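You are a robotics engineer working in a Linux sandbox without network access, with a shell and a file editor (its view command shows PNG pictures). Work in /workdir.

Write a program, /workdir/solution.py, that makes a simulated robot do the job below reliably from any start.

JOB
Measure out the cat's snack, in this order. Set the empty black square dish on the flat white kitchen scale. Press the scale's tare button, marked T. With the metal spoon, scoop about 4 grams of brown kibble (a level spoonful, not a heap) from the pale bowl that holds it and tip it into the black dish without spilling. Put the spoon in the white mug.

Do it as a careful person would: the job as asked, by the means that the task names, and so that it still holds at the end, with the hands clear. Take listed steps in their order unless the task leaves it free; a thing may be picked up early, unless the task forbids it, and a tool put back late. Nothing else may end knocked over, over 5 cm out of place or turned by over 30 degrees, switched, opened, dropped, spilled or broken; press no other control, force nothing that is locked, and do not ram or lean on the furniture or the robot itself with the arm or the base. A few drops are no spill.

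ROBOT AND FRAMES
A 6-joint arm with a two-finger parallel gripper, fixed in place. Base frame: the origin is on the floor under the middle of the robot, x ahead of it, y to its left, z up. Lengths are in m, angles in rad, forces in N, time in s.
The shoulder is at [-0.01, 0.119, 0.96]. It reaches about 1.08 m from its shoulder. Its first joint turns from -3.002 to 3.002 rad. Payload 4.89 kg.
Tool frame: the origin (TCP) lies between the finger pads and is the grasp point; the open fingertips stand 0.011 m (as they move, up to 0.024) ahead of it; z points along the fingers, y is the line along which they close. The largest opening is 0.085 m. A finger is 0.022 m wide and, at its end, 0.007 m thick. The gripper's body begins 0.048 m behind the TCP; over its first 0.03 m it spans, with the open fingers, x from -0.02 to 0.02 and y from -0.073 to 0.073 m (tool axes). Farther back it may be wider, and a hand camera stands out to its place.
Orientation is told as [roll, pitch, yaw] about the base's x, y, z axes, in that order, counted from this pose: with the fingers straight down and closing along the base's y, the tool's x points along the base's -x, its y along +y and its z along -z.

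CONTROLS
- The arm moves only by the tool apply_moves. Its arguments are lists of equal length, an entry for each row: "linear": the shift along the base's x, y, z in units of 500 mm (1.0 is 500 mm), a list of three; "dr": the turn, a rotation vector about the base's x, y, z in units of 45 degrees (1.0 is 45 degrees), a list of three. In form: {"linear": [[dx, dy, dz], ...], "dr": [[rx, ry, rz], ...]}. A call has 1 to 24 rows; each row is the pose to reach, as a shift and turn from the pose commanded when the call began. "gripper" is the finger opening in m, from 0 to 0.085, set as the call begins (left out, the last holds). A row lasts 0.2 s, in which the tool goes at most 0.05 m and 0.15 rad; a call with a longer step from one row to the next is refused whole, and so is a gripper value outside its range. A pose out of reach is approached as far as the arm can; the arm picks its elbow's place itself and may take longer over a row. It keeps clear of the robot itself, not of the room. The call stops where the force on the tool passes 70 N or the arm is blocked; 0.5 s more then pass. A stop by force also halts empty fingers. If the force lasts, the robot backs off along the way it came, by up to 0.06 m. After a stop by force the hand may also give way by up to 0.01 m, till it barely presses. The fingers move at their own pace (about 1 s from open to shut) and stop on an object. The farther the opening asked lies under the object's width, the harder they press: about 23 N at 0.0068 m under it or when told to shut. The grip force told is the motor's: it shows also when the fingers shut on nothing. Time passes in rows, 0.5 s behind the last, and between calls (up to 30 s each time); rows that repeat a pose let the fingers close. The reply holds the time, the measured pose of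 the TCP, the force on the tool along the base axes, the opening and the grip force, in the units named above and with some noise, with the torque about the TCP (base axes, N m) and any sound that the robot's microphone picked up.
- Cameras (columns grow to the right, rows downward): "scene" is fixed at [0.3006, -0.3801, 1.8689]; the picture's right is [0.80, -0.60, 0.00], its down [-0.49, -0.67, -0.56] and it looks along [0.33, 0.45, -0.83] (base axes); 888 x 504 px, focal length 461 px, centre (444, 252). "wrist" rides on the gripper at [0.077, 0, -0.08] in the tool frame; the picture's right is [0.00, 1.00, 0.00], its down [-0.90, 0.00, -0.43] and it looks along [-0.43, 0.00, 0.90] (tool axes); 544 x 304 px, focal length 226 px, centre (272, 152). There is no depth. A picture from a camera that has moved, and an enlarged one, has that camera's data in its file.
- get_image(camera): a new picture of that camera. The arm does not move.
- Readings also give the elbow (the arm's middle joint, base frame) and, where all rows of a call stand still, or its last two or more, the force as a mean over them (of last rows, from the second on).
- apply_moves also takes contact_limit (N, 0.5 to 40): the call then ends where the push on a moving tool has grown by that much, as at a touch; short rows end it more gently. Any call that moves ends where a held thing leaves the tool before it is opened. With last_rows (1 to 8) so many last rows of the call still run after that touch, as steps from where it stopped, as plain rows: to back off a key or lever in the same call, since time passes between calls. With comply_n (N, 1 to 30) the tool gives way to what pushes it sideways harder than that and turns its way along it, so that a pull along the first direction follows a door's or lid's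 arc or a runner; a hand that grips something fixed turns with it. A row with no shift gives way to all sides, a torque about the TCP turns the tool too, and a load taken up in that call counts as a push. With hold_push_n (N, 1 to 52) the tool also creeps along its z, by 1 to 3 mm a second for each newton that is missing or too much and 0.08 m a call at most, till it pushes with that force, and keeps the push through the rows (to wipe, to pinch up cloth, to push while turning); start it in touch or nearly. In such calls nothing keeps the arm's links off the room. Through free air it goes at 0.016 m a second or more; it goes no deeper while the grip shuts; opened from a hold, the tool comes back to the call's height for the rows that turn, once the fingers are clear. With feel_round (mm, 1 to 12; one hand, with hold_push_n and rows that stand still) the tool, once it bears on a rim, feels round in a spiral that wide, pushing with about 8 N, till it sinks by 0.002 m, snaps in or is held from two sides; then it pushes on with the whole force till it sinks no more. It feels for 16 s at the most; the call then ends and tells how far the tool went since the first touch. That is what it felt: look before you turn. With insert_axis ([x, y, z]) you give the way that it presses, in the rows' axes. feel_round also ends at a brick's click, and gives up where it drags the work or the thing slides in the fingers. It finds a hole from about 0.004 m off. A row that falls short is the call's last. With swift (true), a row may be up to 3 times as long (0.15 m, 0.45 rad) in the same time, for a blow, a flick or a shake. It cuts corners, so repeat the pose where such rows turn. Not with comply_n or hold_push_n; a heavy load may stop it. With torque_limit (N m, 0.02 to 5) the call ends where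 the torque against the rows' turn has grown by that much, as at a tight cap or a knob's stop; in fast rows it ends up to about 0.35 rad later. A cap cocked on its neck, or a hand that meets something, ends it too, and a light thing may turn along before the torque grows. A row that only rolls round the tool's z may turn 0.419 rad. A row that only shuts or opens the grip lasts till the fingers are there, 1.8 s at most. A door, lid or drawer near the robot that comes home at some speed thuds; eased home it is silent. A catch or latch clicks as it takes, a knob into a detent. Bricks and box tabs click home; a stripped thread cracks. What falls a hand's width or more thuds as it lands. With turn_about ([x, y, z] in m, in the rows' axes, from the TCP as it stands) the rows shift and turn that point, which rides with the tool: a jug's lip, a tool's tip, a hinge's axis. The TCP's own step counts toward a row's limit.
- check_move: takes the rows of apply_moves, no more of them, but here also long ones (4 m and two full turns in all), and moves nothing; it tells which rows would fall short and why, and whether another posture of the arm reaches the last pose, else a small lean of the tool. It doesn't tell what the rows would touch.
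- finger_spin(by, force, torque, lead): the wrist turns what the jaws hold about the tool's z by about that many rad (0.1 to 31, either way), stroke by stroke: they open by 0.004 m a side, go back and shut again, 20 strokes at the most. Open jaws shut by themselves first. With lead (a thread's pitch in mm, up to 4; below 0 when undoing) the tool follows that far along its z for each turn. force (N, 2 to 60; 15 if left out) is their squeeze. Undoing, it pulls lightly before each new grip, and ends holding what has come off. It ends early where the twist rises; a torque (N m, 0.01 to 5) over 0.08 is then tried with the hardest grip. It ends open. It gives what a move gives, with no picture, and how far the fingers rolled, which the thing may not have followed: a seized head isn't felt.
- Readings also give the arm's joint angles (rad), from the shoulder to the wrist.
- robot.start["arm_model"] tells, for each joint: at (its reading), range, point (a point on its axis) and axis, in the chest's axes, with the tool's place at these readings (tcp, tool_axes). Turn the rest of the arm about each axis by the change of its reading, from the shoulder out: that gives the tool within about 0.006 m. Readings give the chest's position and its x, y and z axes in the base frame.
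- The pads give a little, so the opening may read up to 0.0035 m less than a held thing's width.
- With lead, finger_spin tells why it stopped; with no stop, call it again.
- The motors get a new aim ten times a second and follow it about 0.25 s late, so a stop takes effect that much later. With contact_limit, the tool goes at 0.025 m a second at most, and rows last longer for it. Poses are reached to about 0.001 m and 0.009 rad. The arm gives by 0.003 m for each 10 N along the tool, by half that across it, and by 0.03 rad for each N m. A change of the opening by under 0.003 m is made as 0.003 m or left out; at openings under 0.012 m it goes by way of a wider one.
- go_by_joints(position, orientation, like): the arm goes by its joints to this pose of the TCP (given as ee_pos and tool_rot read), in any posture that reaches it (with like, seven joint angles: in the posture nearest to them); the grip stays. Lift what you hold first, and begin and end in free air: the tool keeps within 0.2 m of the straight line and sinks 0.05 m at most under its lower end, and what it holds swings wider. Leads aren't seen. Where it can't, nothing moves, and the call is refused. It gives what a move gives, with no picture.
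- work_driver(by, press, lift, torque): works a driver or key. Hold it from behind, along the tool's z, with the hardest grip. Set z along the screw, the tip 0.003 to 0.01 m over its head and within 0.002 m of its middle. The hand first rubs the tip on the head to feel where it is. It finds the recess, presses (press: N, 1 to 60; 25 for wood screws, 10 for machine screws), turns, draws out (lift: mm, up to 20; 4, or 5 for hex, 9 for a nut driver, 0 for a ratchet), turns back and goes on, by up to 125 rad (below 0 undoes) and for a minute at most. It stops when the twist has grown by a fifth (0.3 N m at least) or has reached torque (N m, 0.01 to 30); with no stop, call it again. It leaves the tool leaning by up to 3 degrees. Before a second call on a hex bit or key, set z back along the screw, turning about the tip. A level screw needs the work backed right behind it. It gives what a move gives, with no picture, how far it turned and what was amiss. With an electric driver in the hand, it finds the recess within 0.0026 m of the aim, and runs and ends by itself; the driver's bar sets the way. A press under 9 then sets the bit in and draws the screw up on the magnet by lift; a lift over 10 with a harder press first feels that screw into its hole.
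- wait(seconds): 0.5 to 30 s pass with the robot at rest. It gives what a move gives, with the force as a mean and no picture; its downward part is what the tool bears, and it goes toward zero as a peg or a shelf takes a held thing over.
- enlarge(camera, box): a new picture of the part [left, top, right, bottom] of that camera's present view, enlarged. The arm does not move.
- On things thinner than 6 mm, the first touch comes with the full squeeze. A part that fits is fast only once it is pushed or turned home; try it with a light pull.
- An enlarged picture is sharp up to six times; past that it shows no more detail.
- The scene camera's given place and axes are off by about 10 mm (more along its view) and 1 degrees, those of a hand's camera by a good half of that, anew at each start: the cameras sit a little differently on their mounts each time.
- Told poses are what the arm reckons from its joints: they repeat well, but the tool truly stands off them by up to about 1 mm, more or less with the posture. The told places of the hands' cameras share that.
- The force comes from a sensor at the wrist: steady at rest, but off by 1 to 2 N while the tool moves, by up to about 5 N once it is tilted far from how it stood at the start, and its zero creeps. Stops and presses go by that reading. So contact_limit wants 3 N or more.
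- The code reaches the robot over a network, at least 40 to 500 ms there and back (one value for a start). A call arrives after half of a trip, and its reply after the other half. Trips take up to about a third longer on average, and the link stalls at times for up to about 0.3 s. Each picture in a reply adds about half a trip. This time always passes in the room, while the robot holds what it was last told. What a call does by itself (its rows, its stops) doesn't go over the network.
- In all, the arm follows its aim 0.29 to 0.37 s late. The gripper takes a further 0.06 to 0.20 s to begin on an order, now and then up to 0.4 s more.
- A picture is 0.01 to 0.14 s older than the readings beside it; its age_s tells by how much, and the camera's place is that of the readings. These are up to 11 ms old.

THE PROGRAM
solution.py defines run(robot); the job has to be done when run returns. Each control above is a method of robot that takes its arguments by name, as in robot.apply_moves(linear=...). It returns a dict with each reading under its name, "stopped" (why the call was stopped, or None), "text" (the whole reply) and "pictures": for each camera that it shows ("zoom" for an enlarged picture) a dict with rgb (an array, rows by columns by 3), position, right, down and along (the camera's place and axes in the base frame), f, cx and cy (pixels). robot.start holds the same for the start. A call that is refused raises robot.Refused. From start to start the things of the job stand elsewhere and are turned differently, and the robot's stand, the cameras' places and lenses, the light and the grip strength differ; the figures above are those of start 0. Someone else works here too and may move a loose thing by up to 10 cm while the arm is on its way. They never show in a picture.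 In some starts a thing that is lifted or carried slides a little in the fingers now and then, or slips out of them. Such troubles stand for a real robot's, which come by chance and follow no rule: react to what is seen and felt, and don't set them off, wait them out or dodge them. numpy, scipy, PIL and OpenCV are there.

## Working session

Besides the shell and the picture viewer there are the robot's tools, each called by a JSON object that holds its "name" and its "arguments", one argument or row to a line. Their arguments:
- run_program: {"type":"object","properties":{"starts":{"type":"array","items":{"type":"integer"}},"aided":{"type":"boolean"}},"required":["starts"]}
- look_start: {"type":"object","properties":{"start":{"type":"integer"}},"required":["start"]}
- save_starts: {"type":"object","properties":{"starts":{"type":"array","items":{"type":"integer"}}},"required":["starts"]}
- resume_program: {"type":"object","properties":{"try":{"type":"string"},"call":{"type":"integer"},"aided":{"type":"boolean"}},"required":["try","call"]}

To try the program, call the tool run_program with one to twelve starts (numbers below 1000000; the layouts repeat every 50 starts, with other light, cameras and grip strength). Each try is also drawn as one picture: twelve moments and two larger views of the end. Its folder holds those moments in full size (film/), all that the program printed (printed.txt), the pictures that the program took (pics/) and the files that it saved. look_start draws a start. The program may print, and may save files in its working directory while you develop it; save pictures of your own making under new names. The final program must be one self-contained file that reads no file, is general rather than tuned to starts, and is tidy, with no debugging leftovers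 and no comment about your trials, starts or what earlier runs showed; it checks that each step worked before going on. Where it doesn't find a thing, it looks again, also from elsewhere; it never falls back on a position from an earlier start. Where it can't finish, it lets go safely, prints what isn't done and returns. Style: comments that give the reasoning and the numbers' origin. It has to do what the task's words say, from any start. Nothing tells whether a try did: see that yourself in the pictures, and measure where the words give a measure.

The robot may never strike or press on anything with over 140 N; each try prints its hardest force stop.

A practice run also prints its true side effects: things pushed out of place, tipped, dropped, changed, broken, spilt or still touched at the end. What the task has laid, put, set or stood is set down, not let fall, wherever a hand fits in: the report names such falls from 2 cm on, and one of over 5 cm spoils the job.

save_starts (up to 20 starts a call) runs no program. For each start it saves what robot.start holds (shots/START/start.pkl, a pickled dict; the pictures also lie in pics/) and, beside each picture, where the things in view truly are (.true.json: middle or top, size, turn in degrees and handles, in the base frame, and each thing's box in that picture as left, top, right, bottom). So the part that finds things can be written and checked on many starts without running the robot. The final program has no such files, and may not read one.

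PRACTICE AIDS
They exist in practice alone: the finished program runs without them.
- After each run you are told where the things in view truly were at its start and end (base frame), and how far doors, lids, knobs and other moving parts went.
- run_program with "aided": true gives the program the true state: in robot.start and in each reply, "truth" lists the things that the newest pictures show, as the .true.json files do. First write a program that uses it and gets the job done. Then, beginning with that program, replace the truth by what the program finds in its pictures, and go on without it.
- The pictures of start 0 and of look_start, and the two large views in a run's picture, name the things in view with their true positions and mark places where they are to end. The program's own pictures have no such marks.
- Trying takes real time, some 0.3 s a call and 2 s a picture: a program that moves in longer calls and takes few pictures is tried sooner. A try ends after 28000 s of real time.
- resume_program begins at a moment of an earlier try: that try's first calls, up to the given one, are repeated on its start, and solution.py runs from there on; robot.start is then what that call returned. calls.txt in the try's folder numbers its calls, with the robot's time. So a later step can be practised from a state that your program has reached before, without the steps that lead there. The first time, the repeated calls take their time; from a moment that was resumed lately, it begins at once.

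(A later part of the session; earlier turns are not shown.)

```bash
cd /workdir && cat src/c_scale.py src/d_things.py
```

```text
# ---------------------------------------------------------------------------------------
# The scale. Its frame: origin in the middle of the display, x toward the pan, y to the left.

SCALE_HEIGHT = 0.018
DISPLAY_HALF = np.array([0.012, 0.030])
BUTTON_AT, BUTTON_RADIUS, BUTTON_HEIGHT = np.array([0.0, -0.055, 0.0]), 0.008, 0.003
PAN_AT = np.array([0.104, 0.0, 0.0])
BODY_AT, BODY_HALF = np.array([0.086, 0.0, 0.0]), np.array([0.11, 0.085])
DISPLAY = Outline(*rounded_box(*DISPLAY_HALF, 0.0, 0.002), [(0.0, 0.0)], brightness, 0.06)


def find_scale(view, centre, half):
    """The display near this point: a green box with the black button in line with it."""
    step = 0.001
    grid = level_grid(centre, half, step)
    rgb, seen = view.colours(grid)
    green = cv2.GaussianBlur(greenness(rgb), (0, 0), 1.5)
    green -= ndimage.uniform_filter(green, 90)
    mask = cv2.morphologyEx(((green > 0.04) & seen).astype(np.uint8), cv2.MORPH_CLOSE,
                            np.ones((9, 9), np.uint8))
    best = None
    for contour in cv2.findContours(mask, cv2.RETR_EXTERNAL, cv2.CHAIN_APPROX_NONE)[0]:
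        # Swapped, the contour's points are (row, column), which is (x, y).
        middle, sides, angle = cv2.minAreaRect(np.ascontiguousarray(contour[..., ::-1]))
        if not (0.016 < min(sides) * step < 0.034 and 0.046 < max(sides) * step < 0.075):
            continue
        at = grid[0, 0] + np.array([*middle, 0.0]) * step
        across = angle * DEG + (np.pi / 2 if sides[0] > sides[1] else 0.0)
        for heading in (across, across + np.pi):
            if button_shows(view, at, heading):
                found = DISPLAY.fit(view, at, wrapped(heading), (0.004, 0.003, 0.002))
                if best is None or found.score > best.score:
                    best = found
    return best if best is not None and best.score > 0.4 else None


def button_shows(view, at, heading):
    """Whether a dark spot on a white top lies where this scale's button would be.

    The top is about the brightest thing in sight, and the display 0.8 as bright.
    """
    rgb, seen = view.colours(level_grid(at + turned(heading) @ BUTTON_AT, 0.014, 0.001))
    top = np.percentile(grey(rgb), 75)
    dark = grey(rgb) < 0.5 * top
    display = grey(view.colours(level_grid(at, 0.012, 0.001))[0])
    return (seen.mean() > 0.6 and 0.06 < dark.mean() < 0.4 and dark[7:-7, 7:-7].mean() > 0.25
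            and top > 0.5 * np.percentile(grey(view.rgb), 90)
            and 0.55 * top < np.percentile(display, 75) < top)


def solve_mount(sightings):
    """The camera's true seat and the display's pose, from (view, found) pairs.

    The display's edges, carried back from every picture, must fall on one box. Turning
    the hand shows the camera's sideways error, tilting it the error along the tool.
    Returns the mount, the scale and the worst picture's median misfit.
    """
    marks = []
    for view, found in sightings:
        points, normals, offsets, sharp, seen = DISPLAY.edges(view, found.at, found.heading, 0.0018)
        use = sharp & seen
        marks.append((view.picture, view.pixels(points + normals * offsets[:, None])[use], use))

    def misfits(x):
        result = []
        for picture, pixels, use in marks:
            local = (View(picture, x[:6]).on_plane(pixels, x[8]) - x[6:9]) @ turned(x[9])
            normals = DISPLAY.normals[use]
            result.append((local * normals).sum(1) - np.abs(normals[:, :2]) @ x[10:])
        return result

    first = sightings[0][1]
    # The weak pull of the mount toward zero only matters if too few views are left.
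    x = least_squares(lambda x: np.concatenate(misfits(x) + [0.05 * x[:6]]),
                      np.r_[np.zeros(6), first.at, first.heading, DISPLAY_HALF],
                      x_scale=0.001, loss="soft_l1", f_scale=0.0004).x
    worst = max(np.median(np.abs(misfit)) for misfit in misfits(x))
    return x[:6], Found(x[6:9], x[9], first.score), worst


# The display's bold digits, each stretched to fill 7 by 9 cells.
DIGITS = np.array([[[cell == "#" for cell in glyph] for glyph in row.split()] for row in """
..###.. ...##.. .#####. ..####. ...###. .###### ..####. ####### .#####. .#####.
.##.##. #####.. ###.### .##.### ...###. .##.... .##.### ....### ###.### ###.##.
##...## ...##.. .....## .....## ..####. .##.... ##..... ....##. ##...## ##...##
##...## ...##.. ....### ....##. .##.##. .#####. ######. ...##.. .##.##. ##...##
##...## ...##.. ...###. ..####. .#..##. .##.### ####### ...##.. .#####. #######
##...## ...##.. ..###.. ....### ##..##. .....## ##...## ..##... ##...## .######
##...## ...##.. .##.... ##...## ####### .#...## ##...## ..##... ##...## .....##
.##.##. ..###.. ###.... ###.### ....##. ###.### .##.### ..##... ###.### ###.##.
..###.. ####### ####### .#####. ....##. .####.. .#####. .###... .#####. .####..
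""".strip().splitlines()], np.float32).transpose(1, 0, 2)


def read_grams(view, scale):
    """The whole grams on the display, or None if it cannot be read."""
    down, right = np.arange(-0.0112, 0.0113, 0.0002), np.arange(-0.028, 0.0281, 0.0002)
    face = np.stack(np.broadcast_arrays(-down[:, None], -right[None, :], 0.0), -1)
    rgb, seen = view.colours(scale.at + face @ turned(scale.heading).T)
    shade = cv2.GaussianBlur(grey(rgb), (0, 0), 1)
    ink = shade < np.percentile(shade, [3, 60]).mean()
    labels, _ = ndimage.label(ink)
    boxes = sorted((box for box in ndimage.find_objects(labels) if ink[box].sum() > 100),
                   key=lambda box: box[1].start)
    if not seen.all() or len(boxes) < 2:
        return None
    text = ""
    for box in boxes[:-1]:                       # the last sign is the unit, "g"
        height, width = ink[box].shape
        if height < 30:
            text += "-"
            continue
        # A digit is 0.7 as wide as it is high; blur can join two of them.
        for part in np.array_split(ink[box], max(round(width / height / 0.75), 1), axis=1):
            glyph = cv2.resize(part.astype(np.float32), (7, 9), interpolation=cv2.INTER_AREA)
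            likeness = [np.corrcoef(glyph.ravel(), digit.ravel())[0, 1] for digit in DIGITS]
            if not max(likeness) > 0.6:
                return None
            text += str(np.argmax(likeness))
    return int(text) if text.removeprefix("-").isdigit() else None


# ---------------------------------------------------------------------------------------
# The loose things

DISH_HALF, DISH_HEIGHT = 0.050, 0.044
DISH_REACH = 0.064              # from its middle to a corner
BOWL_RADIUS, BOWL_HEIGHT = 0.0653, 0.043
MUG_RADIUS, MUG_WALL, MUG_HEIGHT, MUG_FLOOR = 0.039, 0.0035, 0.096, 0.013

# The spoon's frame: origin under its tip as it lies, x from the handle to the tip.
SPOON_LENGTH, HANDLE_THICKNESS = 0.179, 0.003
CUP_HALF, CUP_HEIGHT = np.array([0.0275, 0.0175]), 0.008

PIECE_RADIUS = 0.0038
OVERHANG = 0.016                # how far a load can stand out past the cup's rim
PIECE_GRAMS = 0.45              # the scale's reading over the count of pieces in the dish


def cup_rim():
    """Points and normals of the cup's elliptic rim, but for the stretch at the handle."""
    angles = np.linspace(-155 * DEG, 155 * DEG, 44)
    circle = np.column_stack([np.cos(angles), np.sin(angles)])
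    normals = circle / CUP_HALF
    return (circle - (1, 0)) * CUP_HALF, normals / np.linalg.norm(normals, axis=1)[:, None]


def spoon_outline():
    """About its middle: the cup's rim, the handle (7 mm wide, growing to 14) and its end."""
    points, normals = (list(part) for part in cup_rim())
    heights = [CUP_HEIGHT] * len(points)
    for share in np.linspace(0.05, 0.95, 28):
        x = -2 * CUP_HALF[0] - share * (SPOON_LENGTH - 2 * CUP_HALF[0])
        for side in (1, -1):
            points.append((x, side * 0.0035 * (1 + share)))
            normals.append((0.0, side))
    for y in (-0.003, 0.0, 0.003):
        points.append((-SPOON_LENGTH, y))
        normals.append((-1.0, 0.0))
    heights += [HANDLE_THICKNESS] * (len(points) - len(heights))
    return Outline(np.array(points) + (SPOON_LENGTH / 2, 0.0), np.array(normals),
                   [(0.0, np.array(heights))], warmth, 0.07)


def mug_outline():
    """The mug's rim is a bright ring: its inner edge, and its outer edge facing in."""
    points, normals = rounded_box(MUG_RADIUS, MUG_RADIUS, MUG_RADIUS, 0.004)
    return Outline(np.vstack([points - MUG_WALL * normals, points]), np.vstack([normals, -normals]),
                   [(0.0, MUG_HEIGHT)], brightness, 0.08)


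# Colour tests, each set about half way between the thing's own contrast and none.

def is_black(outline, view, found):
    return np.median(outline.contrast(view, found, 0.012)[0]) < -0.7


def holds_kibble(outline, view, found):
    floor = [outline.contrast(view, found, inset, drop=0.032)[1] for inset in (0.03, 0.04, 0.05)]
    return np.percentile(np.concatenate(floor), 85) > 0.35


def is_steel(outline, view, found):
    brighter, warmer = outline.contrast(view, found, 0.003)
    return np.median(warmer) < -0.12 and abs(np.median(brighter)) < 0.7


def is_white(outline, view, found):
    rim = view.colours((found.at + outline.rings[0])[None])[0]
    return np.median(brightness(rim)) > np.median(brightness(view.rgb))


# `least_score` is low where part of the outline never shows: the dish's foot in its own
# shadow, the mug's rim in front of its own white wall.
Thing = namedtuple("Thing", "name outline headings least_score colour_test")

DISH = Thing("dish", Outline(*rounded_box(DISH_HALF, DISH_HALF, 0.018, 0.004),
                             [(0.0, DISH_HEIGHT), (0.002, 0.004)], brightness, 0.2),
             tuple(np.arange(0, 90, 6) * DEG), 0.55, is_black)
BOWL = Thing("bowl", Outline(*rounded_box(BOWL_RADIUS, BOWL_RADIUS, BOWL_RADIUS, 0.004),
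                             [(0.0, BOWL_HEIGHT), (0.0053, 0.026), (0.009, 0.0155), (0.013, 0.01)],
                             lambda rgb: warmth(rgb) - brightness(rgb), 0.12),
             (0.0,), 0.55, holds_kibble)
SPOON = Thing("spoon", spoon_outline(), tuple(np.arange(0, 360, 4) * DEG), 0.7, is_steel)
MUG = Thing("mug", mug_outline(), (0.0,), 0.48, is_white)
CUP = Outline(*cup_rim(), [(0.0, CUP_HEIGHT)], warmth, 0.07, shiny=True)

# A spoon held over the bowl hides the kibble; then the outline alone has to convince.
BOWL_PAST_SPOON = BOWL._replace(least_score=0.62, colour_test=lambda *_: True)


def spot(thing, view, centre, half):
    """The thing, if the picture shows it within `half` of the centre and near enough."""
    for found in thing.outline.search(view, centre, half, thing.headings):
        rim = found.at + thing.outline.rings[0, 0, 2] * UP
        # Past 2.3 mm to a pixel, any streak passes for an edge.
        if (found.score >= thing.least_score and view.pixel_size(rim) < 0.0023
                and thing.colour_test(thing.outline, view, found)):
            return found
    return None


def count_pieces(view):
    """The pieces of kibble on the held spoon, from a picture given in the spoon's frame.

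    What is brown is covered with discs of a piece's size, those along its free edge
    first, so that pieces which lie on top of others count too.
    """
    radius = 10
    grid = level_grid(np.array([-0.015, 0.0, 0.012]), 0.038,
                      PIECE_RADIUS / radius)
    rgb, seen = view.colours(grid)
    in_cup, in_reach = (np.linalg.norm((grid[..., :2] + (CUP_HALF[0], 0)) / (CUP_HALF + margin),
                                       axis=-1) < 1 for margin in (-0.001, OVERHANG))
    seen |= in_cup
    warm = warmth(cv2.GaussianBlur(rgb, (0, 0), 0.8))
    # Wood in shadow is up to 0.6 warmer than the steel, the darkest pieces 1.0.
    load = seen & in_reach & (warm > np.percentile(warm[in_cup], 30) + 0.78)

    def share(mask, inner, outer):
        distance = np.hypot(*np.mgrid[-13:14, -13:14]) / radius
        ring = ((distance >= inner) & (distance <= outer)).astype(np.float32)
        return cv2.filter2D(mask.astype(np.float32), -1, ring / ring.sum())

    bare = seen & ~load
    outside, free_edge = share(bare, 0.0, 0.9), share(bare, 1.05, 1.25)
    rows, columns = np.indices(load.shape)
    count = 0
    while True:
        gain = share(load, 0.0, 1.0)
        merit = np.where((outside < 0.12) & (gain > 0.14), gain + free_edge - 3 * outside, -np.inf)
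        row, column = np.unravel_index(merit.argmax(), merit.shape)
        if merit[row, column] == -np.inf:
            return count
        load &= np.hypot(rows - row, columns - column) > 1.1 * radius
        count += 1


def handle_shows(view, mug):
    """Whether a handle crosses the mouth of the mug that stands there.

    The white wall shades smoothly, with a curvature of the brightness under 0.03 per
    square millimetre; along the edges of a handle it is over 0.1.
    """
    grid = level_grid(MUG_HEIGHT * UP, MUG_RADIUS, 0.001)
    curvature = ndimage.gaussian_laplace(brightness(view.colours(mug + grid)[0]), 1.5)
    inside = np.linalg.norm(grid[..., :2], axis=-1) < MUG_RADIUS - 0.009
    return np.percentile(np.abs(curvature[inside]), 97) > 0.055
```

```bash
cd /workdir && cat src/f_hand.py; cat dev/trace.py
```

```text
# ---------------------------------------------------------------------------------------
# The arm

# The TCP's place, and the tool's heading and dip as in tool_axes.
Pose = namedtuple("Pose", "at heading dip")


def shifted(pose, shift):
    return pose._replace(at=pose.at + shift)


class Hand:
    """Moves the tool along straight legs and takes pictures with its camera."""

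    def __init__(self, robot):
        self.robot = robot
        self.mount = np.zeros(6)
        self.focal = robot.start["pictures"]["wrist"]["f"]
        self.least_opening = None       # while something is held: less means it is gone
        self._note(robot.start)
        self.aim, self.aim_axes = self.at, self.axes

    def _note(self, reply):
        self.at = np.array(reply["ee_pos"], float)
        self.axes = Rotation.from_euler("xyz", reply["tool_rot"]).as_matrix() @ tool_axes(np.pi)
        self.opening = reply["opening"]
        self.joints = reply["joint angles"]
        if self.holds and (self.opening < self.least_opening
                           or "left the" in (reply["stopped"] or "")):
            self.least_opening = None
            self.aim, self.aim_axes = self.at, self.axes
            raise Setback("the held thing slipped out")

    @property
    def holds(self):
        return self.least_opening is not None

    @property
    def pose(self):
        """The commanded pose, its heading counted so that the wrist's stop is not crossed."""
        side = np.cross(UP, self.aim_axes[:, 1])
        by_joints = np.pi + self.joints[0] - self.joints[-1]
        return Pose(self.aim, by_joints + wrapped(np.arctan2(side[1], side[0]) - by_joints),
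                    np.arctan2(-self.aim_axes[2, 0], -self.aim_axes[2, 2]))

    def nearest_heading(self, heading):
        """The heading, or the nearest that the last joint's +-3.05 rad allow from here."""
        middle = np.pi + self.joints[0]
        return middle + np.clip(wrapped(heading - middle), -3.0, 3.0)

    def try_move(self, *poses, step=0.04, turn=0.13, hold=0, **options):
        """Go through the poses, at most `step` and `turn` to a row; False if cut short."""
        rows, last = [], self.pose
        for pose in poses:
            swing = np.hypot(pose.heading - last.heading, pose.dip - last.dip)
            count = int(max(np.linalg.norm(pose.at - last.at) / step, swing / turn)) + 1
            for share in np.arange(1, count + 1) / count:
                at, heading, dip = (a + (b - a) * share for a, b in zip(last, pose))
                rows.append((at, tool_axes(heading, dip)))
            last = pose
        rows += rows[-1:] * hold
        return all(self._run(rows[i:i + 24], options) for i in range(0, len(rows), 24))

    def _run(self, rows, options):
        reply = self.robot.apply_moves(
            linear=[((at - self.aim) / 0.5).tolist() for at, _ in rows],
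            dr=[(Rotation.from_matrix(axes @ self.aim_axes.T).as_rotvec() / (45 * DEG)).tolist()
                for _, axes in rows], **options)
        self._note(reply)
        at, axes = rows[-1]
        lag = Rotation.from_matrix(self.axes @ axes.T).as_rotvec()
        done = (not reply["stopped"] and np.linalg.norm(self.at - at) < 0.008
                and np.linalg.norm(lag) < 0.05)
        # Rows count from the commanded pose, which is not told. After a whole move it is
        # the last row; leaning a quarter toward the reading bleeds off old errors without
        # doubling the arm's 1 mm scatter. After a stop it is where the tool stands.
        share = 0.25 if done else 1.0
        self.aim = at + share * (self.at - at)
        self.aim_axes = Rotation.from_rotvec(share * lag).as_matrix() @ axes
        return done

    def move(self, *poses, **options):
        if not self.try_move(*poses, **options):
            raise Trouble("the arm was stopped on its way")

    def touches(self, pose, limit=3, step=0.002):
        """Creep toward the pose; whether a push of `limit` newtons ended the move."""
        return not self.try_move(pose, step=step, contact_limit=limit)

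    def rise(self, height, **options):
        self.move(shifted(self.pose, height * UP), **options)

    def open(self, opening):
        """Let go, giving the fingers the second that they need."""
        self.least_opening = None
        self.try_move(self.pose, hold=4, gripper=opening)

    def shut_on(self, least, most):
        """Shut the fingers; whether they now hold something of about this thickness."""
        self.try_move(self.pose, hold=5, gripper=0.0)
        if least < self.opening < most:
            self.least_opening = least
        return self.holds

    def _view(self, reply, camera):
        """The reply's picture, less what each finger and its links hide."""
        picture = reply["pictures"][camera]
        # The camera's told place is also the freshest reading of the tool's.
        self.axes = told_axes(picture) @ CAMERA_AXES.T
        self.at = np.asarray(picture["position"]) - self.axes @ CAMERA_AT
        view = View(picture, self.mount)
        gap = self.opening / 2
        tip = FINGER_REACH + 0.002 - 0.013 * (self.opening / WIDE_OPEN) ** 2
        for side in (1, -1):
            pad = [(x, side * y, z) for x in (-0.013, 0.013) for y in (gap - 0.002, gap + 0.011)
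                   for z in (tip, tip - 0.04)]
            links = [(x, side * y, z) for x in (-0.016, 0.016) for y, z in
                     ((gap - 0.002, tip - 0.035), (gap + 0.02, tip - 0.035),
                      (max(gap - 0.02, 0.0), -0.05), (0.075, -0.05))]
            for part in (pad, links):
                view.hide(self.at + np.array(part) @ self.axes.T)
        return view

    def look(self):
        return self._view(self.robot.get_image(camera="wrist"), "wrist")

    @property
    def camera(self):
        """The camera's true place and axes in the tool's frame."""
        return (CAMERA_AT + CAMERA_AXES @ self.mount[:3],
                CAMERA_AXES @ Rotation.from_rotvec(self.mount[3:]).as_matrix())

    def look_closely(self, points):
        """An enlarged picture that takes in these points, as far as the camera sees them."""
        at, axes = self.camera
        local = ((points - self.at) @ self.axes - at) @ axes
        pixels = CAMERA_SIZE / 2 + self.focal * local[:, :2] / local[:, 2:]
        size = CAMERA_SIZE * np.clip((np.ptp(pixels, axis=0) / CAMERA_SIZE).max(), 0.17, 1.0)
        corner = np.clip((pixels.min(0) + pixels.max(0) - size) / 2, 0, CAMERA_SIZE - size)
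        box = [int(value) for value in (*corner, *(corner + size))]
        return self._view(self.robot.enlarge(camera="wrist", box=box), "zoom")

    def pose_to_see(self, target, pixel, distance, heading, dip):
        """The pose from which the target shows at this pixel, this far from the camera."""
        ray = np.append((np.array(pixel) - CAMERA_SIZE / 2) / self.focal, 1.0)
        offset = CAMERA_AT + CAMERA_AXES @ ray * distance / np.linalg.norm(ray)
        return Pose(target - tool_axes(heading, dip) @ offset, heading, dip)


# The spoon is pinched by its handle's edges, with the cup under the camera. A grip tells
# how far ahead of the TCP the handle's underside crosses the tool's axis, that point's
# distance from the tip, the tool's tilt against the spoon, and how far the cup may have
# slid along, across and down before the grip has to be renewed.
Grip = namedtuple("Grip", "ahead length tilt play")

# On the worktop only the pads' last 3 mm get a hold. The fingertips stand flat beside the
# handle, so that their whole width bears, at about the spoon's point of balance.
EDGE_GRIP = Grip(FINGER_REACH, 0.074, 0.0, (0.008, 0.006, 0.004))
# With room under the handle it lies 11 mm deep in the pads. The tilt keeps the tool more
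# upright when the spoon points down.
FULL_GRIP = Grip(0.013, 0.076, 25 * DEG, (0.008, 0.006, 0.004))
# Held farther back, it stands on the mug's floor with the fingers still above the rim.
# The mug is twice as wide as the cup, which allows more play.
LONG_GRIP = Grip(0.013, 0.11, 25 * DEG, (0.011, 0.006, 0.012))


class HeldSpoon:
    """Where the spoon sits in the hand: as it was gripped, plus what it has slid since."""

    def __init__(self, hand, grip):
        self.hand, self.grip = hand, grip
        sin, cos = np.sin(grip.tilt), np.cos(grip.tilt)
        self.axes = np.array([[cos, 0.0, sin], [0.0, -1.0, 0.0], [sin, 0.0, -cos]])
        self.slide = np.zeros(3)        # in the spoon's axes
        self.height_error = None

    def in_tool(self, points):
        along = np.asarray(points) + self.slide + (self.grip.length, 0.0, 0.0)
        return (0.0, 0.0, self.grip.ahead) + along @ self.axes.T

    def in_base(self, points):
        return self.hand.at + self.in_tool(points) @ self.hand.axes.T

    def own(self, view):
        """The picture just taken, in the spoon's frame."""
        return view.in_frame(self.in_base(np.zeros(3)), self.hand.axes @ self.axes)

    def pose(self, tip, heading, pitch):
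        """The tool's pose for the spoon's tip at this point, pitched down by so much."""
        dip = pitch - self.grip.tilt
        return Pose(tip - tool_axes(heading, dip) @ self.in_tool(CUP_HEIGHT * UP), heading, dip)

    def measure(self):
        """Take the slide from the cup's rim in a picture; whether the grip is still good.

        The cup's height only shows in its size. The first picture, taken while the spoon
        still lies on its support, tells how far off that reads.
        """
        box = [(x, y, CUP_HEIGHT) for x in (-0.068, 0.008) for y in (-0.025, 0.025)]
        view = self.own(self.hand.look_closely(self.in_base(box)))
        # It mostly slides back and down, or sags at the cup. It cannot rise, and the pads
        # keep it from swinging: such a fit has caught on something else.
        fits = [CUP.fit(view, (x, 0.0, z), 0.0, (0.005, 0.003, 0.002), lifted=True)
                for x in (0.0, -0.006, -0.012, 0.006) for z in (0.0, -0.012)]
        fits = [fit for fit in fits if fit.score > 0.6 and max(fit.at[2], abs(fit.at[1])) < 0.006]
        if not fits:
            return False
        found = max(fits, key=lambda fit: fit.score)
        if self.height_error is None:
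            self.height_error = found.at[2]
        self.slide += found.at - self.height_error * UP
        return bool(np.all(np.abs(self.slide) < self.grip.play))

    def hide_in(self, view, margin):
        """Mask the handle, and the cup with this margin round it."""
        rim = CUP.rings[0] + margin * CUP.normals
        view.hide(self.in_base(rim))
        view.hide(self.in_base([(x, y, 0.002) for x in (-0.05, -0.12) for y in (-0.008, 0.008)]))
        return view


# ---- development tracing (not part of the final program)
import pickle as _pk, traceback as _tb
_LOG = []
_T = [0.0]
def _short(x):
    if isinstance(x, Found): return "(%.4f %.4f %.4f h%.1f s%.2f)" % (*x.at, x.heading / DEG, x.score)
    if isinstance(x, np.ndarray): return str(x.round(4).tolist())
    return str(x)
_run0, _note0, _count0, _meas0 = run, Hand._note, count_pieces, HeldSpoon.measure
_F = open("trace.txt", "w")
def _p(*a): print("%6.1f" % _T[0], *a, file=_F, flush=True)
def _note1(self, reply):
    _T[0] = reply["t"]
    if reply.get("stopped"): _p("   stop:", reply["stopped"][:90].replace("the force on the tool changed by as much as was asked; the commanded po", "touch"), np.round(reply["ee_pos"], 4), np.round(reply["contact_force"], 1))
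    _note0(self, reply)
Hand._note = _note1
def _count1(v):
    n = _count0(v); _LOG.append(dict(tag="count", n=n, views=[dict(v.__dict__, rgb=None)])); _N.append(n); return n
_N = []
count_pieces = _count1
def _meas1(self):
    ok = _meas0(self); _p("seat err %.1f slide" % (1e3 * (self.height_error or 0)), (1e3 * self.slide).round(1), "open %.4f" % self.hand.opening, ok)
    _LOG.append(dict(tag="seat", view=dict(self.own(_V[0]).__dict__, rgb=None), err=self.height_error)); return ok
_V = [None]; _view0 = Hand._view
def _view1(self, *a): _V[0] = _view0(self, *a); return _V[0]
Hand._view = _view1
HeldSpoon.measure = _meas1
_shows0 = handle_shows
def handle_shows(view, mug):
    r = _shows0(view, mug); _LOG.append(dict(tag="mouth", view=dict(view.__dict__, rgb=None))); _p("handle shows", r); return r
def _wrap(cls, name):
    f = getattr(cls, name)
    def g(self, *a, **k):
        r = f(self, *a, **k)
        if name == "spot": _LOG.append(dict(tag="spot", thing=a[0].name, view=dict(a[1].__dict__, rgb=None), guess=a[2], half=a[3], found=r and tuple(r)))
        _p(name, *[x.name if isinstance(x, Thing) else _short(x) for x in a if isinstance(x, (Thing, float))], "->", _short(r))
        if name == "get_bearings": _p(self.hand.mount.round(4), _short(self.scale), {k: [_short(x) for x in v] for k, v in self.last_seen.items()})
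        if name == "shut_on": _p("  opening", self.opening, self.at)
        return r
    setattr(cls, name, g)
for _n in ("spot", "confirm", "read_display", "scale_stands", "get_bearings"): _wrap(Kitchen, _n)
for _n in ("regrip", "scoop", "tare", "put_spoon_in_mug", "free_hand"): _wrap(Job, _n)
_wrap(Hand, "shut_on")
def run(robot):
    try: _run0(robot)
    finally:
        print("counts", _N); _pk.dump(_LOG, open("log.pkl", "wb"))
_snack0 = Job.check_snack
def _snack1(self):
    d = self.place_of(DISH)
    v = self.hand.look_closely(np.array([d + (x, y, 0.005) for x in (-0.05, 0.05) for y in (-0.05, 0.05)]))
    _LOG.append(dict(tag="dish", view=dict(v.__dict__, rgb=None), at=d))
    _snack0(self)
Job.check_snack = _snack1
```

```bash
cd /workdir && cat src/g_job.py
```

```text
# ---------------------------------------------------------------------------------------
# Finding things and getting to them

# Tall appliances line the back of the worktop, from 0.16 behind the scale's display. The
# hand travels in a lane in front of them, and looks from no farther in than its own
# width allows.
LANE, LANE_LIMIT = 0.055, 0.09

# Calibration views of the display: heading, dip, pixel and distance.
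CALIBRATION = [(180, 0, (272, 90), 0.19), (180, 0, (420, 110), 0.27), (255, 25, (330, 130), 0.22),
               (255, -20, (272, 125), 0.20), (180, 20, (140, 70), 0.24), (105, 25, (220, 60), 0.20),
               (105, -20, (272, 140), 0.21)]


class Kitchen:
    """The hand at the worktop, with what it has seen there."""

    def __init__(self, robot):
        self.hand = Hand(robot)
        self.worktop = USUAL_WORKTOP
        self.scale = None
        self.front = None           # the display's x when first seen; the lane counts from it
        self.last_seen = {}         # for each thing, the places to look first

    def above(self, at, height):
        return np.array([at[0], at[1], self.worktop + height])

    def on_scale(self, offset):
        return self.scale.at + turned(self.scale.heading) @ offset

    def place_of(self, thing):
        return self.last_seen[thing.name][0]

    def note(self, thing, at):
        self.last_seen[thing.name].insert(0, at)
        del self.last_seen[thing.name][3:]

    def travel(self, pose, **options):
        """A free move. A long one goes up, along the lane, and straight down at its end."""
        here, legs = self.hand.pose, []
        if flat_distance(here.at, pose.at) > 0.05 or abs(here.heading - pose.heading) > 0.3:
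            z = max(here.at[2], pose.at[2])
            start, end = (shifted(p, (z - p.at[2]) * UP) for p in (here, pose))
            lane = [shifted(p, np.array([min(self.front + LANE - p.at[0], 0.0), 0.0, 0.0]))
                    for p in (start, end)]
            legs = [start, *lane, end]
        self.hand.move(*legs, pose, **options)

    def get_bearings(self):
        """Look along the worktop, and calibrate the camera on the scale's display."""
        survey = []
        # The first three stations take in the worktop within reach; the others look again
        # from higher up and from farther to the sides.
        for x, y, height in ((0.54, 0.35, 0.29), (0.54, 0.05, 0.29), (0.54, -0.28, 0.29),
                             (0.5, -0.5, 0.33), (0.58, -0.25, 0.35), (0.48, -0.1, 0.33),
                             (0.5, 0.55, 0.33)):
            if self.scale is not None and len(survey) >= 3:
                break
            self.hand.move(Pose(self.above((x, y), height), np.pi, 5 * DEG), gripper=WIDE_OPEN)
            view, centre = self.hand.look(), (x + 0.1, y)
            survey.append((view.picture, centre))
            # The hand will go close to this find, so it only counts if its digits can be read.
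            found = self.scale or find_scale(view, self.above(centre, SCALE_HEIGHT), 0.25)
            if found is not self.scale and self.read_display(found) is not None:
                self.scale = found
        if self.scale is None:
            raise Trouble("the scale was not found")
        self.calibrate()
        self.front, self.worktop = self.scale.at[0], self.scale.at[2] - SCALE_HEIGHT
        for thing in (DISH, BOWL, SPOON, MUG):
            sightings = [spot(thing, View(picture, self.hand.mount), self.above(centre, 0.0), 0.24)
                         for picture, centre in survey]
            # White things on the scale's spot are the scale itself.
            self.last_seen[thing.name] = [
                found.at for found in sorted(filter(None, sightings), key=lambda f: -f.score)
                if thing is DISH or self.lift_at(found.at) == 0]

    def calibrate(self):
        for _ in range(3):
            sightings = []
            for heading, dip, pixel, distance in CALIBRATION:
                self.hand.move(self.hand.pose_to_see(self.scale.at, pixel, distance,
                                                     heading * DEG, dip * DEG))
                view = self.hand.look()
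                found = find_scale(view, self.scale.at, 0.14)
                if found is not None:
                    sightings.append((view, found))
            if len(sightings) >= 5:
                mount, scale, misfit = solve_mount(sightings)
                # A good fit leaves 0.3 mm; much more means that the scale moved meanwhile.
                if misfit < 0.0008:
                    self.hand.mount, self.scale = mount, scale
                    return
            if sightings:
                self.scale = sightings[-1][1]
        raise Trouble("the camera could not be calibrated on the scale")

    def lift_at(self, at):
        """How high the scale holds a dish here: fully, with one edge, or not at all."""
        local = (at - self.on_scale(BODY_AT)) @ turned(self.scale.heading)
        outside = (np.abs(local[:2]) - BODY_HALF).max()
        return SCALE_HEIGHT if outside < 0 else 0.012 if outside < DISH_HALF - 0.003 else 0.0

    def spot(self, thing, view, guess, half):
        """The thing near the guess, standing on the worktop or, if it is the dish, the scale."""
        for lift in (SCALE_HEIGHT, 0.0, 0.012) if thing is DISH else (0.0,):
            found = spot(thing, view, self.above(guess, lift), half)
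            if found is not None and (thing is not DISH or self.lift_at(found.at) == lift):
                return found
        return None

    def look_at(self, at):
        """A picture of this point from the lane, with the hand empty and wide open."""
        # From 0.034 behind it, the point shows well clear of the fingers. If the lane does
        # not allow that, the hand goes higher and dips, which turns the view to the back.
        x = min(at[0] + 0.034, self.front + LANE_LIMIT)
        short = at[0] + 0.034 - x
        stand = self.above((x, at[1]), 0.16 + min(short, 0.1))
        dip = min(np.arctan2(short, stand[2] + 0.08 - at[2]), 27 * DEG)
        self.travel(Pose(stand, np.pi, dip), gripper=WIDE_OPEN)
        return self.hand.look()

    def locate(self, thing):
        """Find a thing from close by: where it was last seen, else all along the worktop."""
        sweep = [np.array([self.front + depth, self.scale.at[1] + along, 0.0])
                 for depth, alongs in ((0.06, (0.0, 0.2, 0.4, 0.6, 0.8)), (0.22, (0.7, 0.5, 0.3)))
                 for along in alongs]
        for guess in self.last_seen[thing.name] + sweep:
            # Off the middle of the picture a find is less sure, so it gets a second look.
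            for half in (0.15, 0.04, 0.04):
                view = self.look_at(self.above(guess, thing.outline.rings[0, 0, 2]))
                found = self.spot(thing, view, guess, half)
                if found is None:
                    break
                if flat_distance(found.at, guess) < 0.02:
                    self.note(thing, found.at)
                    return found
                guess = found.at
        raise Trouble(f"the {thing.name} was not found")

    def confirm(self, thing, found):
        """From the last pose before the grasp: the thing's place, if it is still there."""
        again = thing.outline.fit(self.hand.look(), found.at, found.heading, (0.004, 0.003, 0.002))
        if again.score < 0.62 or flat_distance(again.at, found.at) > 0.006:
            raise Setback(f"the {thing.name} is not where it was")
        return found._replace(at=again.at)

    def scale_stands(self, view):
        """Whether the display is still in its place; if not, note where it is now."""
        found = DISPLAY.fit(view, self.scale.at, self.scale.heading, (0.004, 0.003, 0.002))
        if found.score > 0.35 and flat_distance(found.at, self.scale.at) < 0.003:
            return True
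        self.scale = find_scale(view, self.scale.at, 0.15) or self.scale
        return False

    def read_display(self, scale):
        """The grams shown, read from where the hand stands; None if they cannot be read."""
        corners = np.array([(x, y, 0.0) for x in (-0.025, 0.025) for y in (-0.042, 0.042)])
        view = self.hand.look_closely(scale.at + corners @ turned(scale.heading).T)
        return read_grams(view, DISPLAY.fit(view, scale.at, scale.heading, (0.003, 0.002)))

    def weigh(self):
        """Go to the scale with the hand empty and read it, from a few sides if need be."""
        for aside in (0.0, 0.03, -0.03):
            self.scale_stands(self.look_at(self.scale.at + (-0.02, aside, 0.0)))
            grams = self.read_display(self.scale)
            if grams is not None:
                return grams
        raise Trouble("the scale's display could not be read")


# ---------------------------------------------------------------------------------------
# The job

TARGET_GRAMS = 4

# The spoon works along the worktop, toward the robot's right: the hand then leans over
# the lane, and not toward the appliances or the robot's own body.
STROKE = 270 * DEG
# Of the tip: the fingers hang 0.023 lower, and the dish on the scale stands 0.062 high.
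CARRY_HEIGHT = 0.1
# A load slides off forward at a pitch of 12 degrees, and backward at 20.
CARRY_PITCH = -4 * DEG

# Across the bowl the spoon lies with its cup's deepest part on the far rim. In its frail
# first grip it goes there no higher than it must: 15 mm over the rim, to allow for a sag.
ACROSS_REACH, ACROSS_HEIGHT = BOWL_RADIUS + CUP_HALF[0] - 0.003, BOWL_HEIGHT + CUP_HEIGHT
LOW_CARRY = ACROSS_HEIGHT + 0.015

# Into the mug the hand leans toward the robot and a little left, away from the kettle.
MUG_HEADING, MUG_PITCH = 155 * DEG, 76 * DEG

STEPS = ("setting the dish on the scale", "taring the scale", "measuring out 4 g of kibble",
         "putting the spoon in the mug")


def least_pitch(reach, height):
    """The flattest the spoon can lie with its tip there and its handle clear of the rim."""
    pitches = np.arange(0, 80, 0.25) * DEG
    over_rim = (height + (reach + BOWL_RADIUS - 0.004) * np.tan(pitches)
                - CUP_HEIGHT / np.cos(pitches) - BOWL_HEIGHT)
    return pitches[np.argmax(over_rim > 0.003)]


class Job(Kitchen):
    def __init__(self, robot):
        super().__init__(robot)
        self.done = set()
        self.spoon = None           # its seat, while it is held
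        self.spoon_rest = None      # its tip and heading, where it was picked up
        self.load = 0               # pieces on the spoon
        self.grams = 0              # the display's last reading since the tare
        self.served = 0             # pieces tipped into the dish

    def work(self):
        self.get_bearings()
        for _ in range(12):
            try:
                self.place_dish()
                if STEPS[1] not in self.done:
                    self.tare()
                if STEPS[3] in self.done:
                    return self.check_snack()
                self.grams = self.weigh() if self.served else 0
                self.locate(BOWL)
                self.locate(MUG)
                self.pick_up_spoon()
                self.measure_out()
                self.put_spoon_in_mug()
            except Setback as setback:
                print(f"Looking again: {setback}.")
                self.free_hand()
        raise Trouble("too many setbacks")

    def free_hand(self):
        """Put down what is held, the spoon where it came from, and lift the hand clear."""
        try:
            if self.hand.holds and self.spoon is not None:
                if self.load:
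                    self.tip_back(self.hover(BOWL_PAST_SPOON))
                rest = self.spoon.pose(*self.spoon_rest, 0.0)
                self.travel(shifted(rest, (CARRY_HEIGHT - CUP_HEIGHT) * UP))
                self.hand.move(shifted(rest, 0.025 * UP), step=0.02)
            if self.hand.holds:
                self.hand.touches(shifted(self.hand.pose, -0.06 * UP))
        except Setback:
            if self.hand.holds:
                self.load = 0
                return self.free_hand()
        self.spoon, self.load = None, 0
        self.hand.open(0.026)
        self.hand.rise(max(self.worktop + 0.14 - self.hand.at[2], 0.02))

    # The dish

    def place_dish(self):
        """See that the dish stands in the middle of the pan, and put it there if not."""
        self.done.discard(STEPS[0])
        for _ in range(3):
            dish = self.locate(DISH)
            if flat_distance(dish.at, self.on_scale(PAN_AT)) < 0.012:
                self.done.add(STEPS[0])
                return
            bowl = self.locate(BOWL)
            if not self.served:
                self.done.discard(STEPS[1])      # the tare has to come after this
            self.carry_dish(self.pinch_dish(dish, bowl), bowl)
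            self.scale_stands(self.look_at(self.scale.at))
        raise Setback("the dish is not on the pan")

    @staticmethod
    def dish_pose(foot, heading):
        """The pinch on a wall of a dish standing there, the pads reaching 0.03 down it."""
        wall = foot + (DISH_HALF - 0.0015) * level(heading - np.pi / 2)
        return Pose(wall + (DISH_HEIGHT - 0.03 + FINGER_REACH) * UP, heading, 0.0)

    def pinch_dish(self, dish, bowl):
        """The dish is wider than the grip, so take the wall that faces the robot."""
        def merit(heading):
            gap = flat_distance(self.dish_pose(dish.at, heading).at, bowl.at) - BOWL_RADIUS
            return np.cos(heading - STROKE + 10 * DEG) - 50 * max(0.04 - gap, 0.0)

        heading = self.hand.nearest_heading(max(dish.heading + np.arange(4) * np.pi / 2, key=merit))
        heading = min(heading, 300 * DEG)
        self.travel(shifted(self.dish_pose(dish.at, heading), 0.045 * UP), gripper=0.026)
        dish = self.confirm(DISH, dish)
        if self.hand.touches(self.dish_pose(dish.at, heading), limit=4, step=0.005):
            raise Setback("a finger met the dish's rim")
        if not self.hand.shut_on(0.0012, 0.008):         # the wall reads 2.8 mm
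            raise Setback("the fingers missed the dish")
        return dish._replace(heading=heading)

    def carry_dish(self, dish, bowl):
        """Carry it low, so that a slip does no harm: just over the scale, or the bowl."""
        pan, heading = self.on_scale(PAN_AT), STROKE + self.scale.heading
        path = [dish.at, pan]
        if flat_distance(dish.at, pan) > 0.08:
            path[1:1] = [np.array([min(at[0], self.front + LANE), at[1], at[2]]) for at in path]
        nearest = min(flat_distance(point, bowl.at) for a, b in zip(path, path[1:])
                      for point in np.linspace(a, b, 20))
        height = 0.012 + (BOWL_HEIGHT if nearest < BOWL_RADIUS + DISH_REACH + 0.008 else SCALE_HEIGHT)
        self.hand.move(self.dish_pose(self.above(dish.at, height), dish.heading), step=0.012)
        self.note(DISH, pan)
        self.hand.move(*(self.dish_pose(self.above(at, height), heading) for at in path[1:]),
                       step=0.025)
        if not self.scale_stands(self.hand.look()):
            pan, heading = self.on_scale(PAN_AT), STROKE + self.scale.heading
            self.hand.move(self.dish_pose(self.above(pan, height), heading), step=0.025)
        if not self.hand.touches(self.dish_pose(self.above(pan, -0.005), heading)):
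            raise Setback("the dish met nothing to stand on")
        self.hand.open(0.026)
        self.hand.rise(0.06, step=0.02)

    # The tare

    def tare(self):
        """Press T with the shut fingertips, harder each time, until the display shows 0."""
        for force in (8, 14, 24, 40):
            button = self.on_scale(BUTTON_AT) + (BUTTON_HEIGHT + FINGER_REACH) * UP
            over = Pose(button + 0.012 * UP, np.pi, 0.0)
            self.travel(shifted(over, 0.04 * UP), gripper=0.0)
            self.hand.move(over, step=0.02)
            if not self.scale_stands(self.hand.look()):
                raise Setback("the scale is not where it was")
            # The arm gives 0.3 mm to the newton, and the button travels 2 mm.
            self.hand.touches(over._replace(at=button - (0.006 + 0.0003 * force) * UP), force)
            self.hand.move(shifted(over, 0.04 * UP), step=0.02)
            if self.weigh() == 0:
                self.done.add(STEPS[1])
                return
        raise Trouble("the scale did not tare")

    # The spoon

    def pick_up_spoon(self):
        found, seat = self.locate(SPOON), HeldSpoon(self.hand, EDGE_GRIP)
        self.travel(Pose(self.above(found.at, 0.14), np.pi, 0.0), gripper=0.024)
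        # Where the wrist's stop leaves the fingers a few degrees off, they square the
        # spoon up as they shut.
        heading = self.hand.nearest_heading(found.heading)

        def tip_of(spoon):
            pinch = spoon.at + (SPOON_LENGTH / 2 - EDGE_GRIP.length) * level(spoon.heading)
            return pinch + EDGE_GRIP.length * level(heading) + CUP_HEIGHT * UP

        self.travel(seat.pose(tip_of(found) + 0.11 * UP, heading, 0.0))
        if self.hand.touches(seat.pose(tip_of(found) + 0.025 * UP, heading, 0.0), 6, 0.005):
            raise Setback("something stands in the way of the spoon")
        self.spoon_rest = tip_of(self.confirm(SPOON, found)), heading
        pose = seat.pose(*self.spoon_rest, 0.0)
        # The handle is only 3 mm thick, so the fingertips have to rest on the worktop.
        self.hand.move(shifted(pose, 0.007 * UP), step=0.01)
        if not self.hand.touches(shifted(pose, -0.006 * UP)) or self.hand.at[2] > pose.at[2] + 0.0025:
            raise Setback("the fingers did not reach the worktop beside the spoon")
        self.shut_on_spoon(seat)
        # It turns before it gets to the bowl, so that a slip leaves it on the worktop.
        self.travel(self.spoon_pose(self.place_of(BOWL), -BOWL_RADIUS - 0.015, LOW_CARRY, 0.0),
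                    step=0.035)

    def shut_on_spoon(self, seat):
        if not self.hand.shut_on(0.005, 0.013):          # the handle is 9 to 10 mm wide there
            raise Setback("the fingers missed the spoon")
        self.spoon = seat
        seat.measure()
        self.hand.rise(0.025, step=0.008)

    def spoon_pose(self, vessel, reach, height, pitch, aside=0.0, heading=STROKE):
        """The tip `reach` past a vessel's middle, `height` over the worktop."""
        tip = self.above(vessel, height) + reach * level(heading) + aside * level(heading + np.pi / 2)
        return self.spoon.pose(tip, heading, pitch)

    def spoon_path(self, vessel, *points, **options):
        """Take the tip through these (reach, height, pitch) points."""
        self.hand.move(*(self.spoon_pose(vessel, *point) for point in points), **options)

    def hover(self, thing):
        """Bring the spoon over the bowl or dish, and find that again past it."""
        step, pitch = (0.025, CARRY_PITCH) if self.load else (0.035, 0.0)
        reach, low = (ACROSS_REACH, LOW_CARRY) if self.spoon.grip is EDGE_GRIP else (0.02, CARRY_HEIGHT)
        for height in (low, low + 0.06, low):
            guess = self.place_of(thing)
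            self.travel(self.spoon_pose(guess, reach, height, pitch), step=step)
            view = self.spoon.hide_in(self.hand.look(), OVERHANG if self.load else 0.002)
            found = self.spot(thing, view, guess, 0.13)
            if found is not None:
                self.note(thing, found.at)
                if height == low and flat_distance(found.at, guess) < 0.012:
                    return found.at
        raise Setback(f"the {thing.name} is not where it was")

    def hover_in_grip(self, grip):
        """Hover over the bowl with the spoon sitting well in this grip."""
        for _ in range(4):
            bowl = self.hover(BOWL_PAST_SPOON)
            if self.spoon.measure() and self.spoon.grip is grip:
                return bowl
            self.regrip(bowl, grip)
        raise Setback("the spoon does not stay put in the fingers")

    def regrip(self, bowl, grip):
        """Lay the spoon across the bowl's rim, where there is room under its handle."""
        over, down = (self.spoon_pose(bowl, ACROSS_REACH, height, 0.0)
                      for height in (LOW_CARRY, ACROSS_HEIGHT - 0.015))
        self.hand.move(over, step=0.025)
        try:
            rests = self.hand.touches(down)
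        except Setback:
            rests = True        # slipping out on these last millimetres leaves it on the rim
        if not rests:
            raise Setback("the spoon did not come to rest on the bowl")
        tip = self.above(self.spoon.in_base(CUP_HEIGHT * UP), ACROSS_HEIGHT)
        self.spoon, seat = None, HeldSpoon(self.hand, grip)
        self.hand.open(0.026)
        if self.hand.touches(seat.pose(tip, STROKE, 0.0), limit=8, step=0.005):
            raise Setback("a finger met the spoon on the bowl")
        self.shut_on_spoon(seat)

    def scoop(self, bowl, start):
        """Push the pieces ahead of `start` to the bowl's wall, lift them, and count them.

        The kibble lies one piece deep and only rolls ahead of the spoon in the open, so
        the tip follows the bowl's floor (7 mm up) and wall at about 3 mm, while the spoon
        flattens as fast as the rim behind it allows. Much faster, it flings pieces.
        """
        floor, steep = 0.0105, 55 * DEG
        self.spoon_path(bowl, (start, 0.065, 30 * DEG), (start - 0.002, 0.022, steep), step=0.025)
        self.spoon_path(bowl, (start, floor, steep), step=0.004)
        along = [(reach, floor, steep + (least_pitch(reach, floor) - steep) * share ** 1.5)
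                 for share in (0.25, 0.5, 0.75, 1.0) for reach in [start + (0.04 - start) * share]]
        upward = [(reach, height, least_pitch(reach, height)) for reach, height in
                  ((0.0455, 0.0135), (0.0505, 0.0165), (0.0545, 0.024), (0.056, 0.034))]
        self.spoon_path(bowl, *along, *upward, (0.046, 0.048, 3 * DEG),
                        (0.038, 0.088, CARRY_PITCH), step=0.007, turn=0.08)
        box = [(x, y, CUP_HEIGHT) for x in (-0.055, 0.02) for y in (-0.035, 0.035)]
        view = self.hand.look_closely(self.spoon.in_base(box))
        # From here the load shows against the bowl's wall; the kibble below must not count.
        view.hide([self.above(bowl, 0.011) + 0.05 * level(angle) for angle in np.arange(0, 6.3, 0.3)])
        return count_pieces(self.spoon.own(view))

    def tip_back(self, bowl):
        """Return the load to the bowl, from so low that nothing bounces out."""
        self.spoon_path(bowl, (0.033, 0.065, 0.0), (0.033, 0.042, 11 * DEG), (0.026, 0.032, 30 * DEG),
                        (0.02, 0.032, 48 * DEG), (0.02, 0.07, 20 * DEG), step=0.015)
        self.load = 0

    def fill_spoon(self, wanted):
        """Scoop until the spoon holds about this many pieces; a wrong load goes back."""
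        # The later the stroke starts, the fewer pieces it gathers, give or take two.
        start = 0.012 + 0.003 * (TARGET_GRAMS / PIECE_GRAMS - wanted)
        # At first only a load within half a gram will do. A short load can be topped up
        # and an excess cannot be taken back, so after many misses more may be lacking.
        for short, excess in [(1.1, 0.6)] * 2 + [(1.1, 1.2)] * 5 + [(4, 1.2)] * 3 + [(9, 2.2)] * 4:
            bowl = self.hover_in_grip(FULL_GRIP)
            self.load = 1
            count = self.scoop(bowl, float(np.clip(start, -0.005, 0.038)))
            if count and -short < count - wanted < excess:
                self.load = count
                return True
            self.tip_back(bowl)
            start += 0.0015 * (count - wanted)
        return False

    def tip_into_dish(self):
        """Tip the load off as low as the dish's wall allows, and read the display."""
        dish = self.hover(DISH)
        if flat_distance(dish, self.on_scale(PAN_AT)) > 0.02:
            raise Setback("the dish is no longer on the pan")
        self.served, self.load = self.served + self.load, 0
        # Handle and fingers pass the dish's rim by 8 mm, enough for a slide on the way.
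        way_in = [self.spoon_pose(dish, reach, height, pitch * DEG) for reach, height, pitch in
                  ((0.008, 0.08, 6), (0.006, 0.067, 15), (0.004, 0.05, 32), (0.004, 0.048, 50))]
        if not self.hand.try_move(*way_in, step=0.008, turn=0.08, hold=2, contact_limit=5):
            self.hand.rise(0.015, step=0.005)
        self.spoon_path(dish, (0.006, 0.08, 35 * DEG), (0.02, CARRY_HEIGHT, 0.0, -0.03),
                        step=0.025, hold=3)
        grams = self.read_display(self.scale)
        if grams is None:
            raise Setback("the display cannot be read past the spoon")
        self.grams = grams

    def measure_out(self):
        """One spoonful should do; more is only added if the display says it is short."""
        for _ in range(4):
            if self.grams >= TARGET_GRAMS:
                break
            # The display rounds to whole grams; within that, go by the pieces counted.
            there = np.clip(self.served * PIECE_GRAMS, self.grams - 0.4, self.grams + 0.4)
            if not self.fill_spoon((TARGET_GRAMS - there) / PIECE_GRAMS):
                break
            self.tip_into_dish()
        if abs(self.grams - TARGET_GRAMS) <= 1:
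            self.done.add(STEPS[2])

    # The mug

    def bring_spoon_to_mug(self):
        """Stop before and beside the mug, where the camera sees its rim past the spoon."""
        guess = self.place_of(MUG)
        lane = self.above((self.front + LANE - 0.06, guess[1] + 0.08), 0.0)
        for _ in range(3):
            self.hover_in_grip(LONG_GRIP)
            self.travel(self.spoon_pose(lane, 0.0, CARRY_HEIGHT, 0.0, heading=MUG_HEADING), step=0.035)
            if self.spoon.measure():
                break
        else:
            raise Setback("the spoon does not stay put in the fingers")
        # At this pitch the wrist leans away from the wall cabinet, which hangs over the mug.
        beside = self.spoon_pose(guess, 0.065, MUG_HEIGHT + 0.02, 66 * DEG, -0.065, MUG_HEADING)
        self.hand.move(self.spoon_pose(lane, 0.0, MUG_HEIGHT + 0.03, 25 * DEG, heading=MUG_HEADING),
                       beside, step=0.03)
        found = self.spot(MUG, self.spoon.hide_in(self.hand.look(), 0.002), guess, 0.02)
        if found is None or flat_distance(found.at, guess) > 0.008:
            raise Setback("the mug is not where it was")
        return found.at

    def put_spoon_in_mug(self):
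        """Stand the spoon on the mug's floor, its handle near the far rim, and let it lean."""
        mug = self.bring_spoon_to_mug()
        beside = self.hand.pose

        # With the tip 12 mm toward the robot, the handle passes the far rim by 15 mm.
        def entry(height):
            return self.spoon_pose(mug, 0.012, height, MUG_PITCH, heading=MUG_HEADING)

        over = entry(MUG_HEIGHT + 0.02)
        if not self.hand.touches(over, limit=8, step=0.005):
            self.hand.touches(entry(MUG_FLOOR + 0.003), limit=4, step=0.005)
        if self.hand.at[2] > entry(MUG_FLOOR + 0.012).at[2]:
            self.hand.rise(max(over.at[2] - self.hand.at[2], 0.0), step=0.02)
            self.hand.move(beside, step=0.02)
            raise Setback("the spoon met something on its way into the mug")
        self.spoon = None
        self.hand.open(0.02)
        self.hand.move(shifted(self.hand.pose, -0.06 * self.hand.aim_axes[:, 2]), step=0.01)
        self.hand.move(beside, step=0.03)
        if not handle_shows(self.hand.look(), mug):
            raise Setback("the spoon does not show in the mug")
        self.done.add(STEPS[3])

    def check_snack(self):
        """A last reading, and the hand up and away from everything."""
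        self.grams = self.weigh()
        if abs(self.grams - TARGET_GRAMS) > 1:
            self.done.discard(STEPS[2])
        self.hand.rise(0.1)


def run(robot):
    job = Job(robot)
    try:
        job.work()
    except (Trouble, robot.Refused) as trouble:
        print(f"Stopping: {trouble}.")
        try:
            job.free_hand()
        except (Trouble, robot.Refused):
            job.hand.open(0.026)
    missing = [step for step in STEPS if step not in job.done]
    if missing:
        print(f"Not done: {'; '.join(missing)}. The scale last showed {job.grams} g.")
    else:
        print(f"Done: the scale shows {job.grams} g, and the spoon is in the mug.")
```

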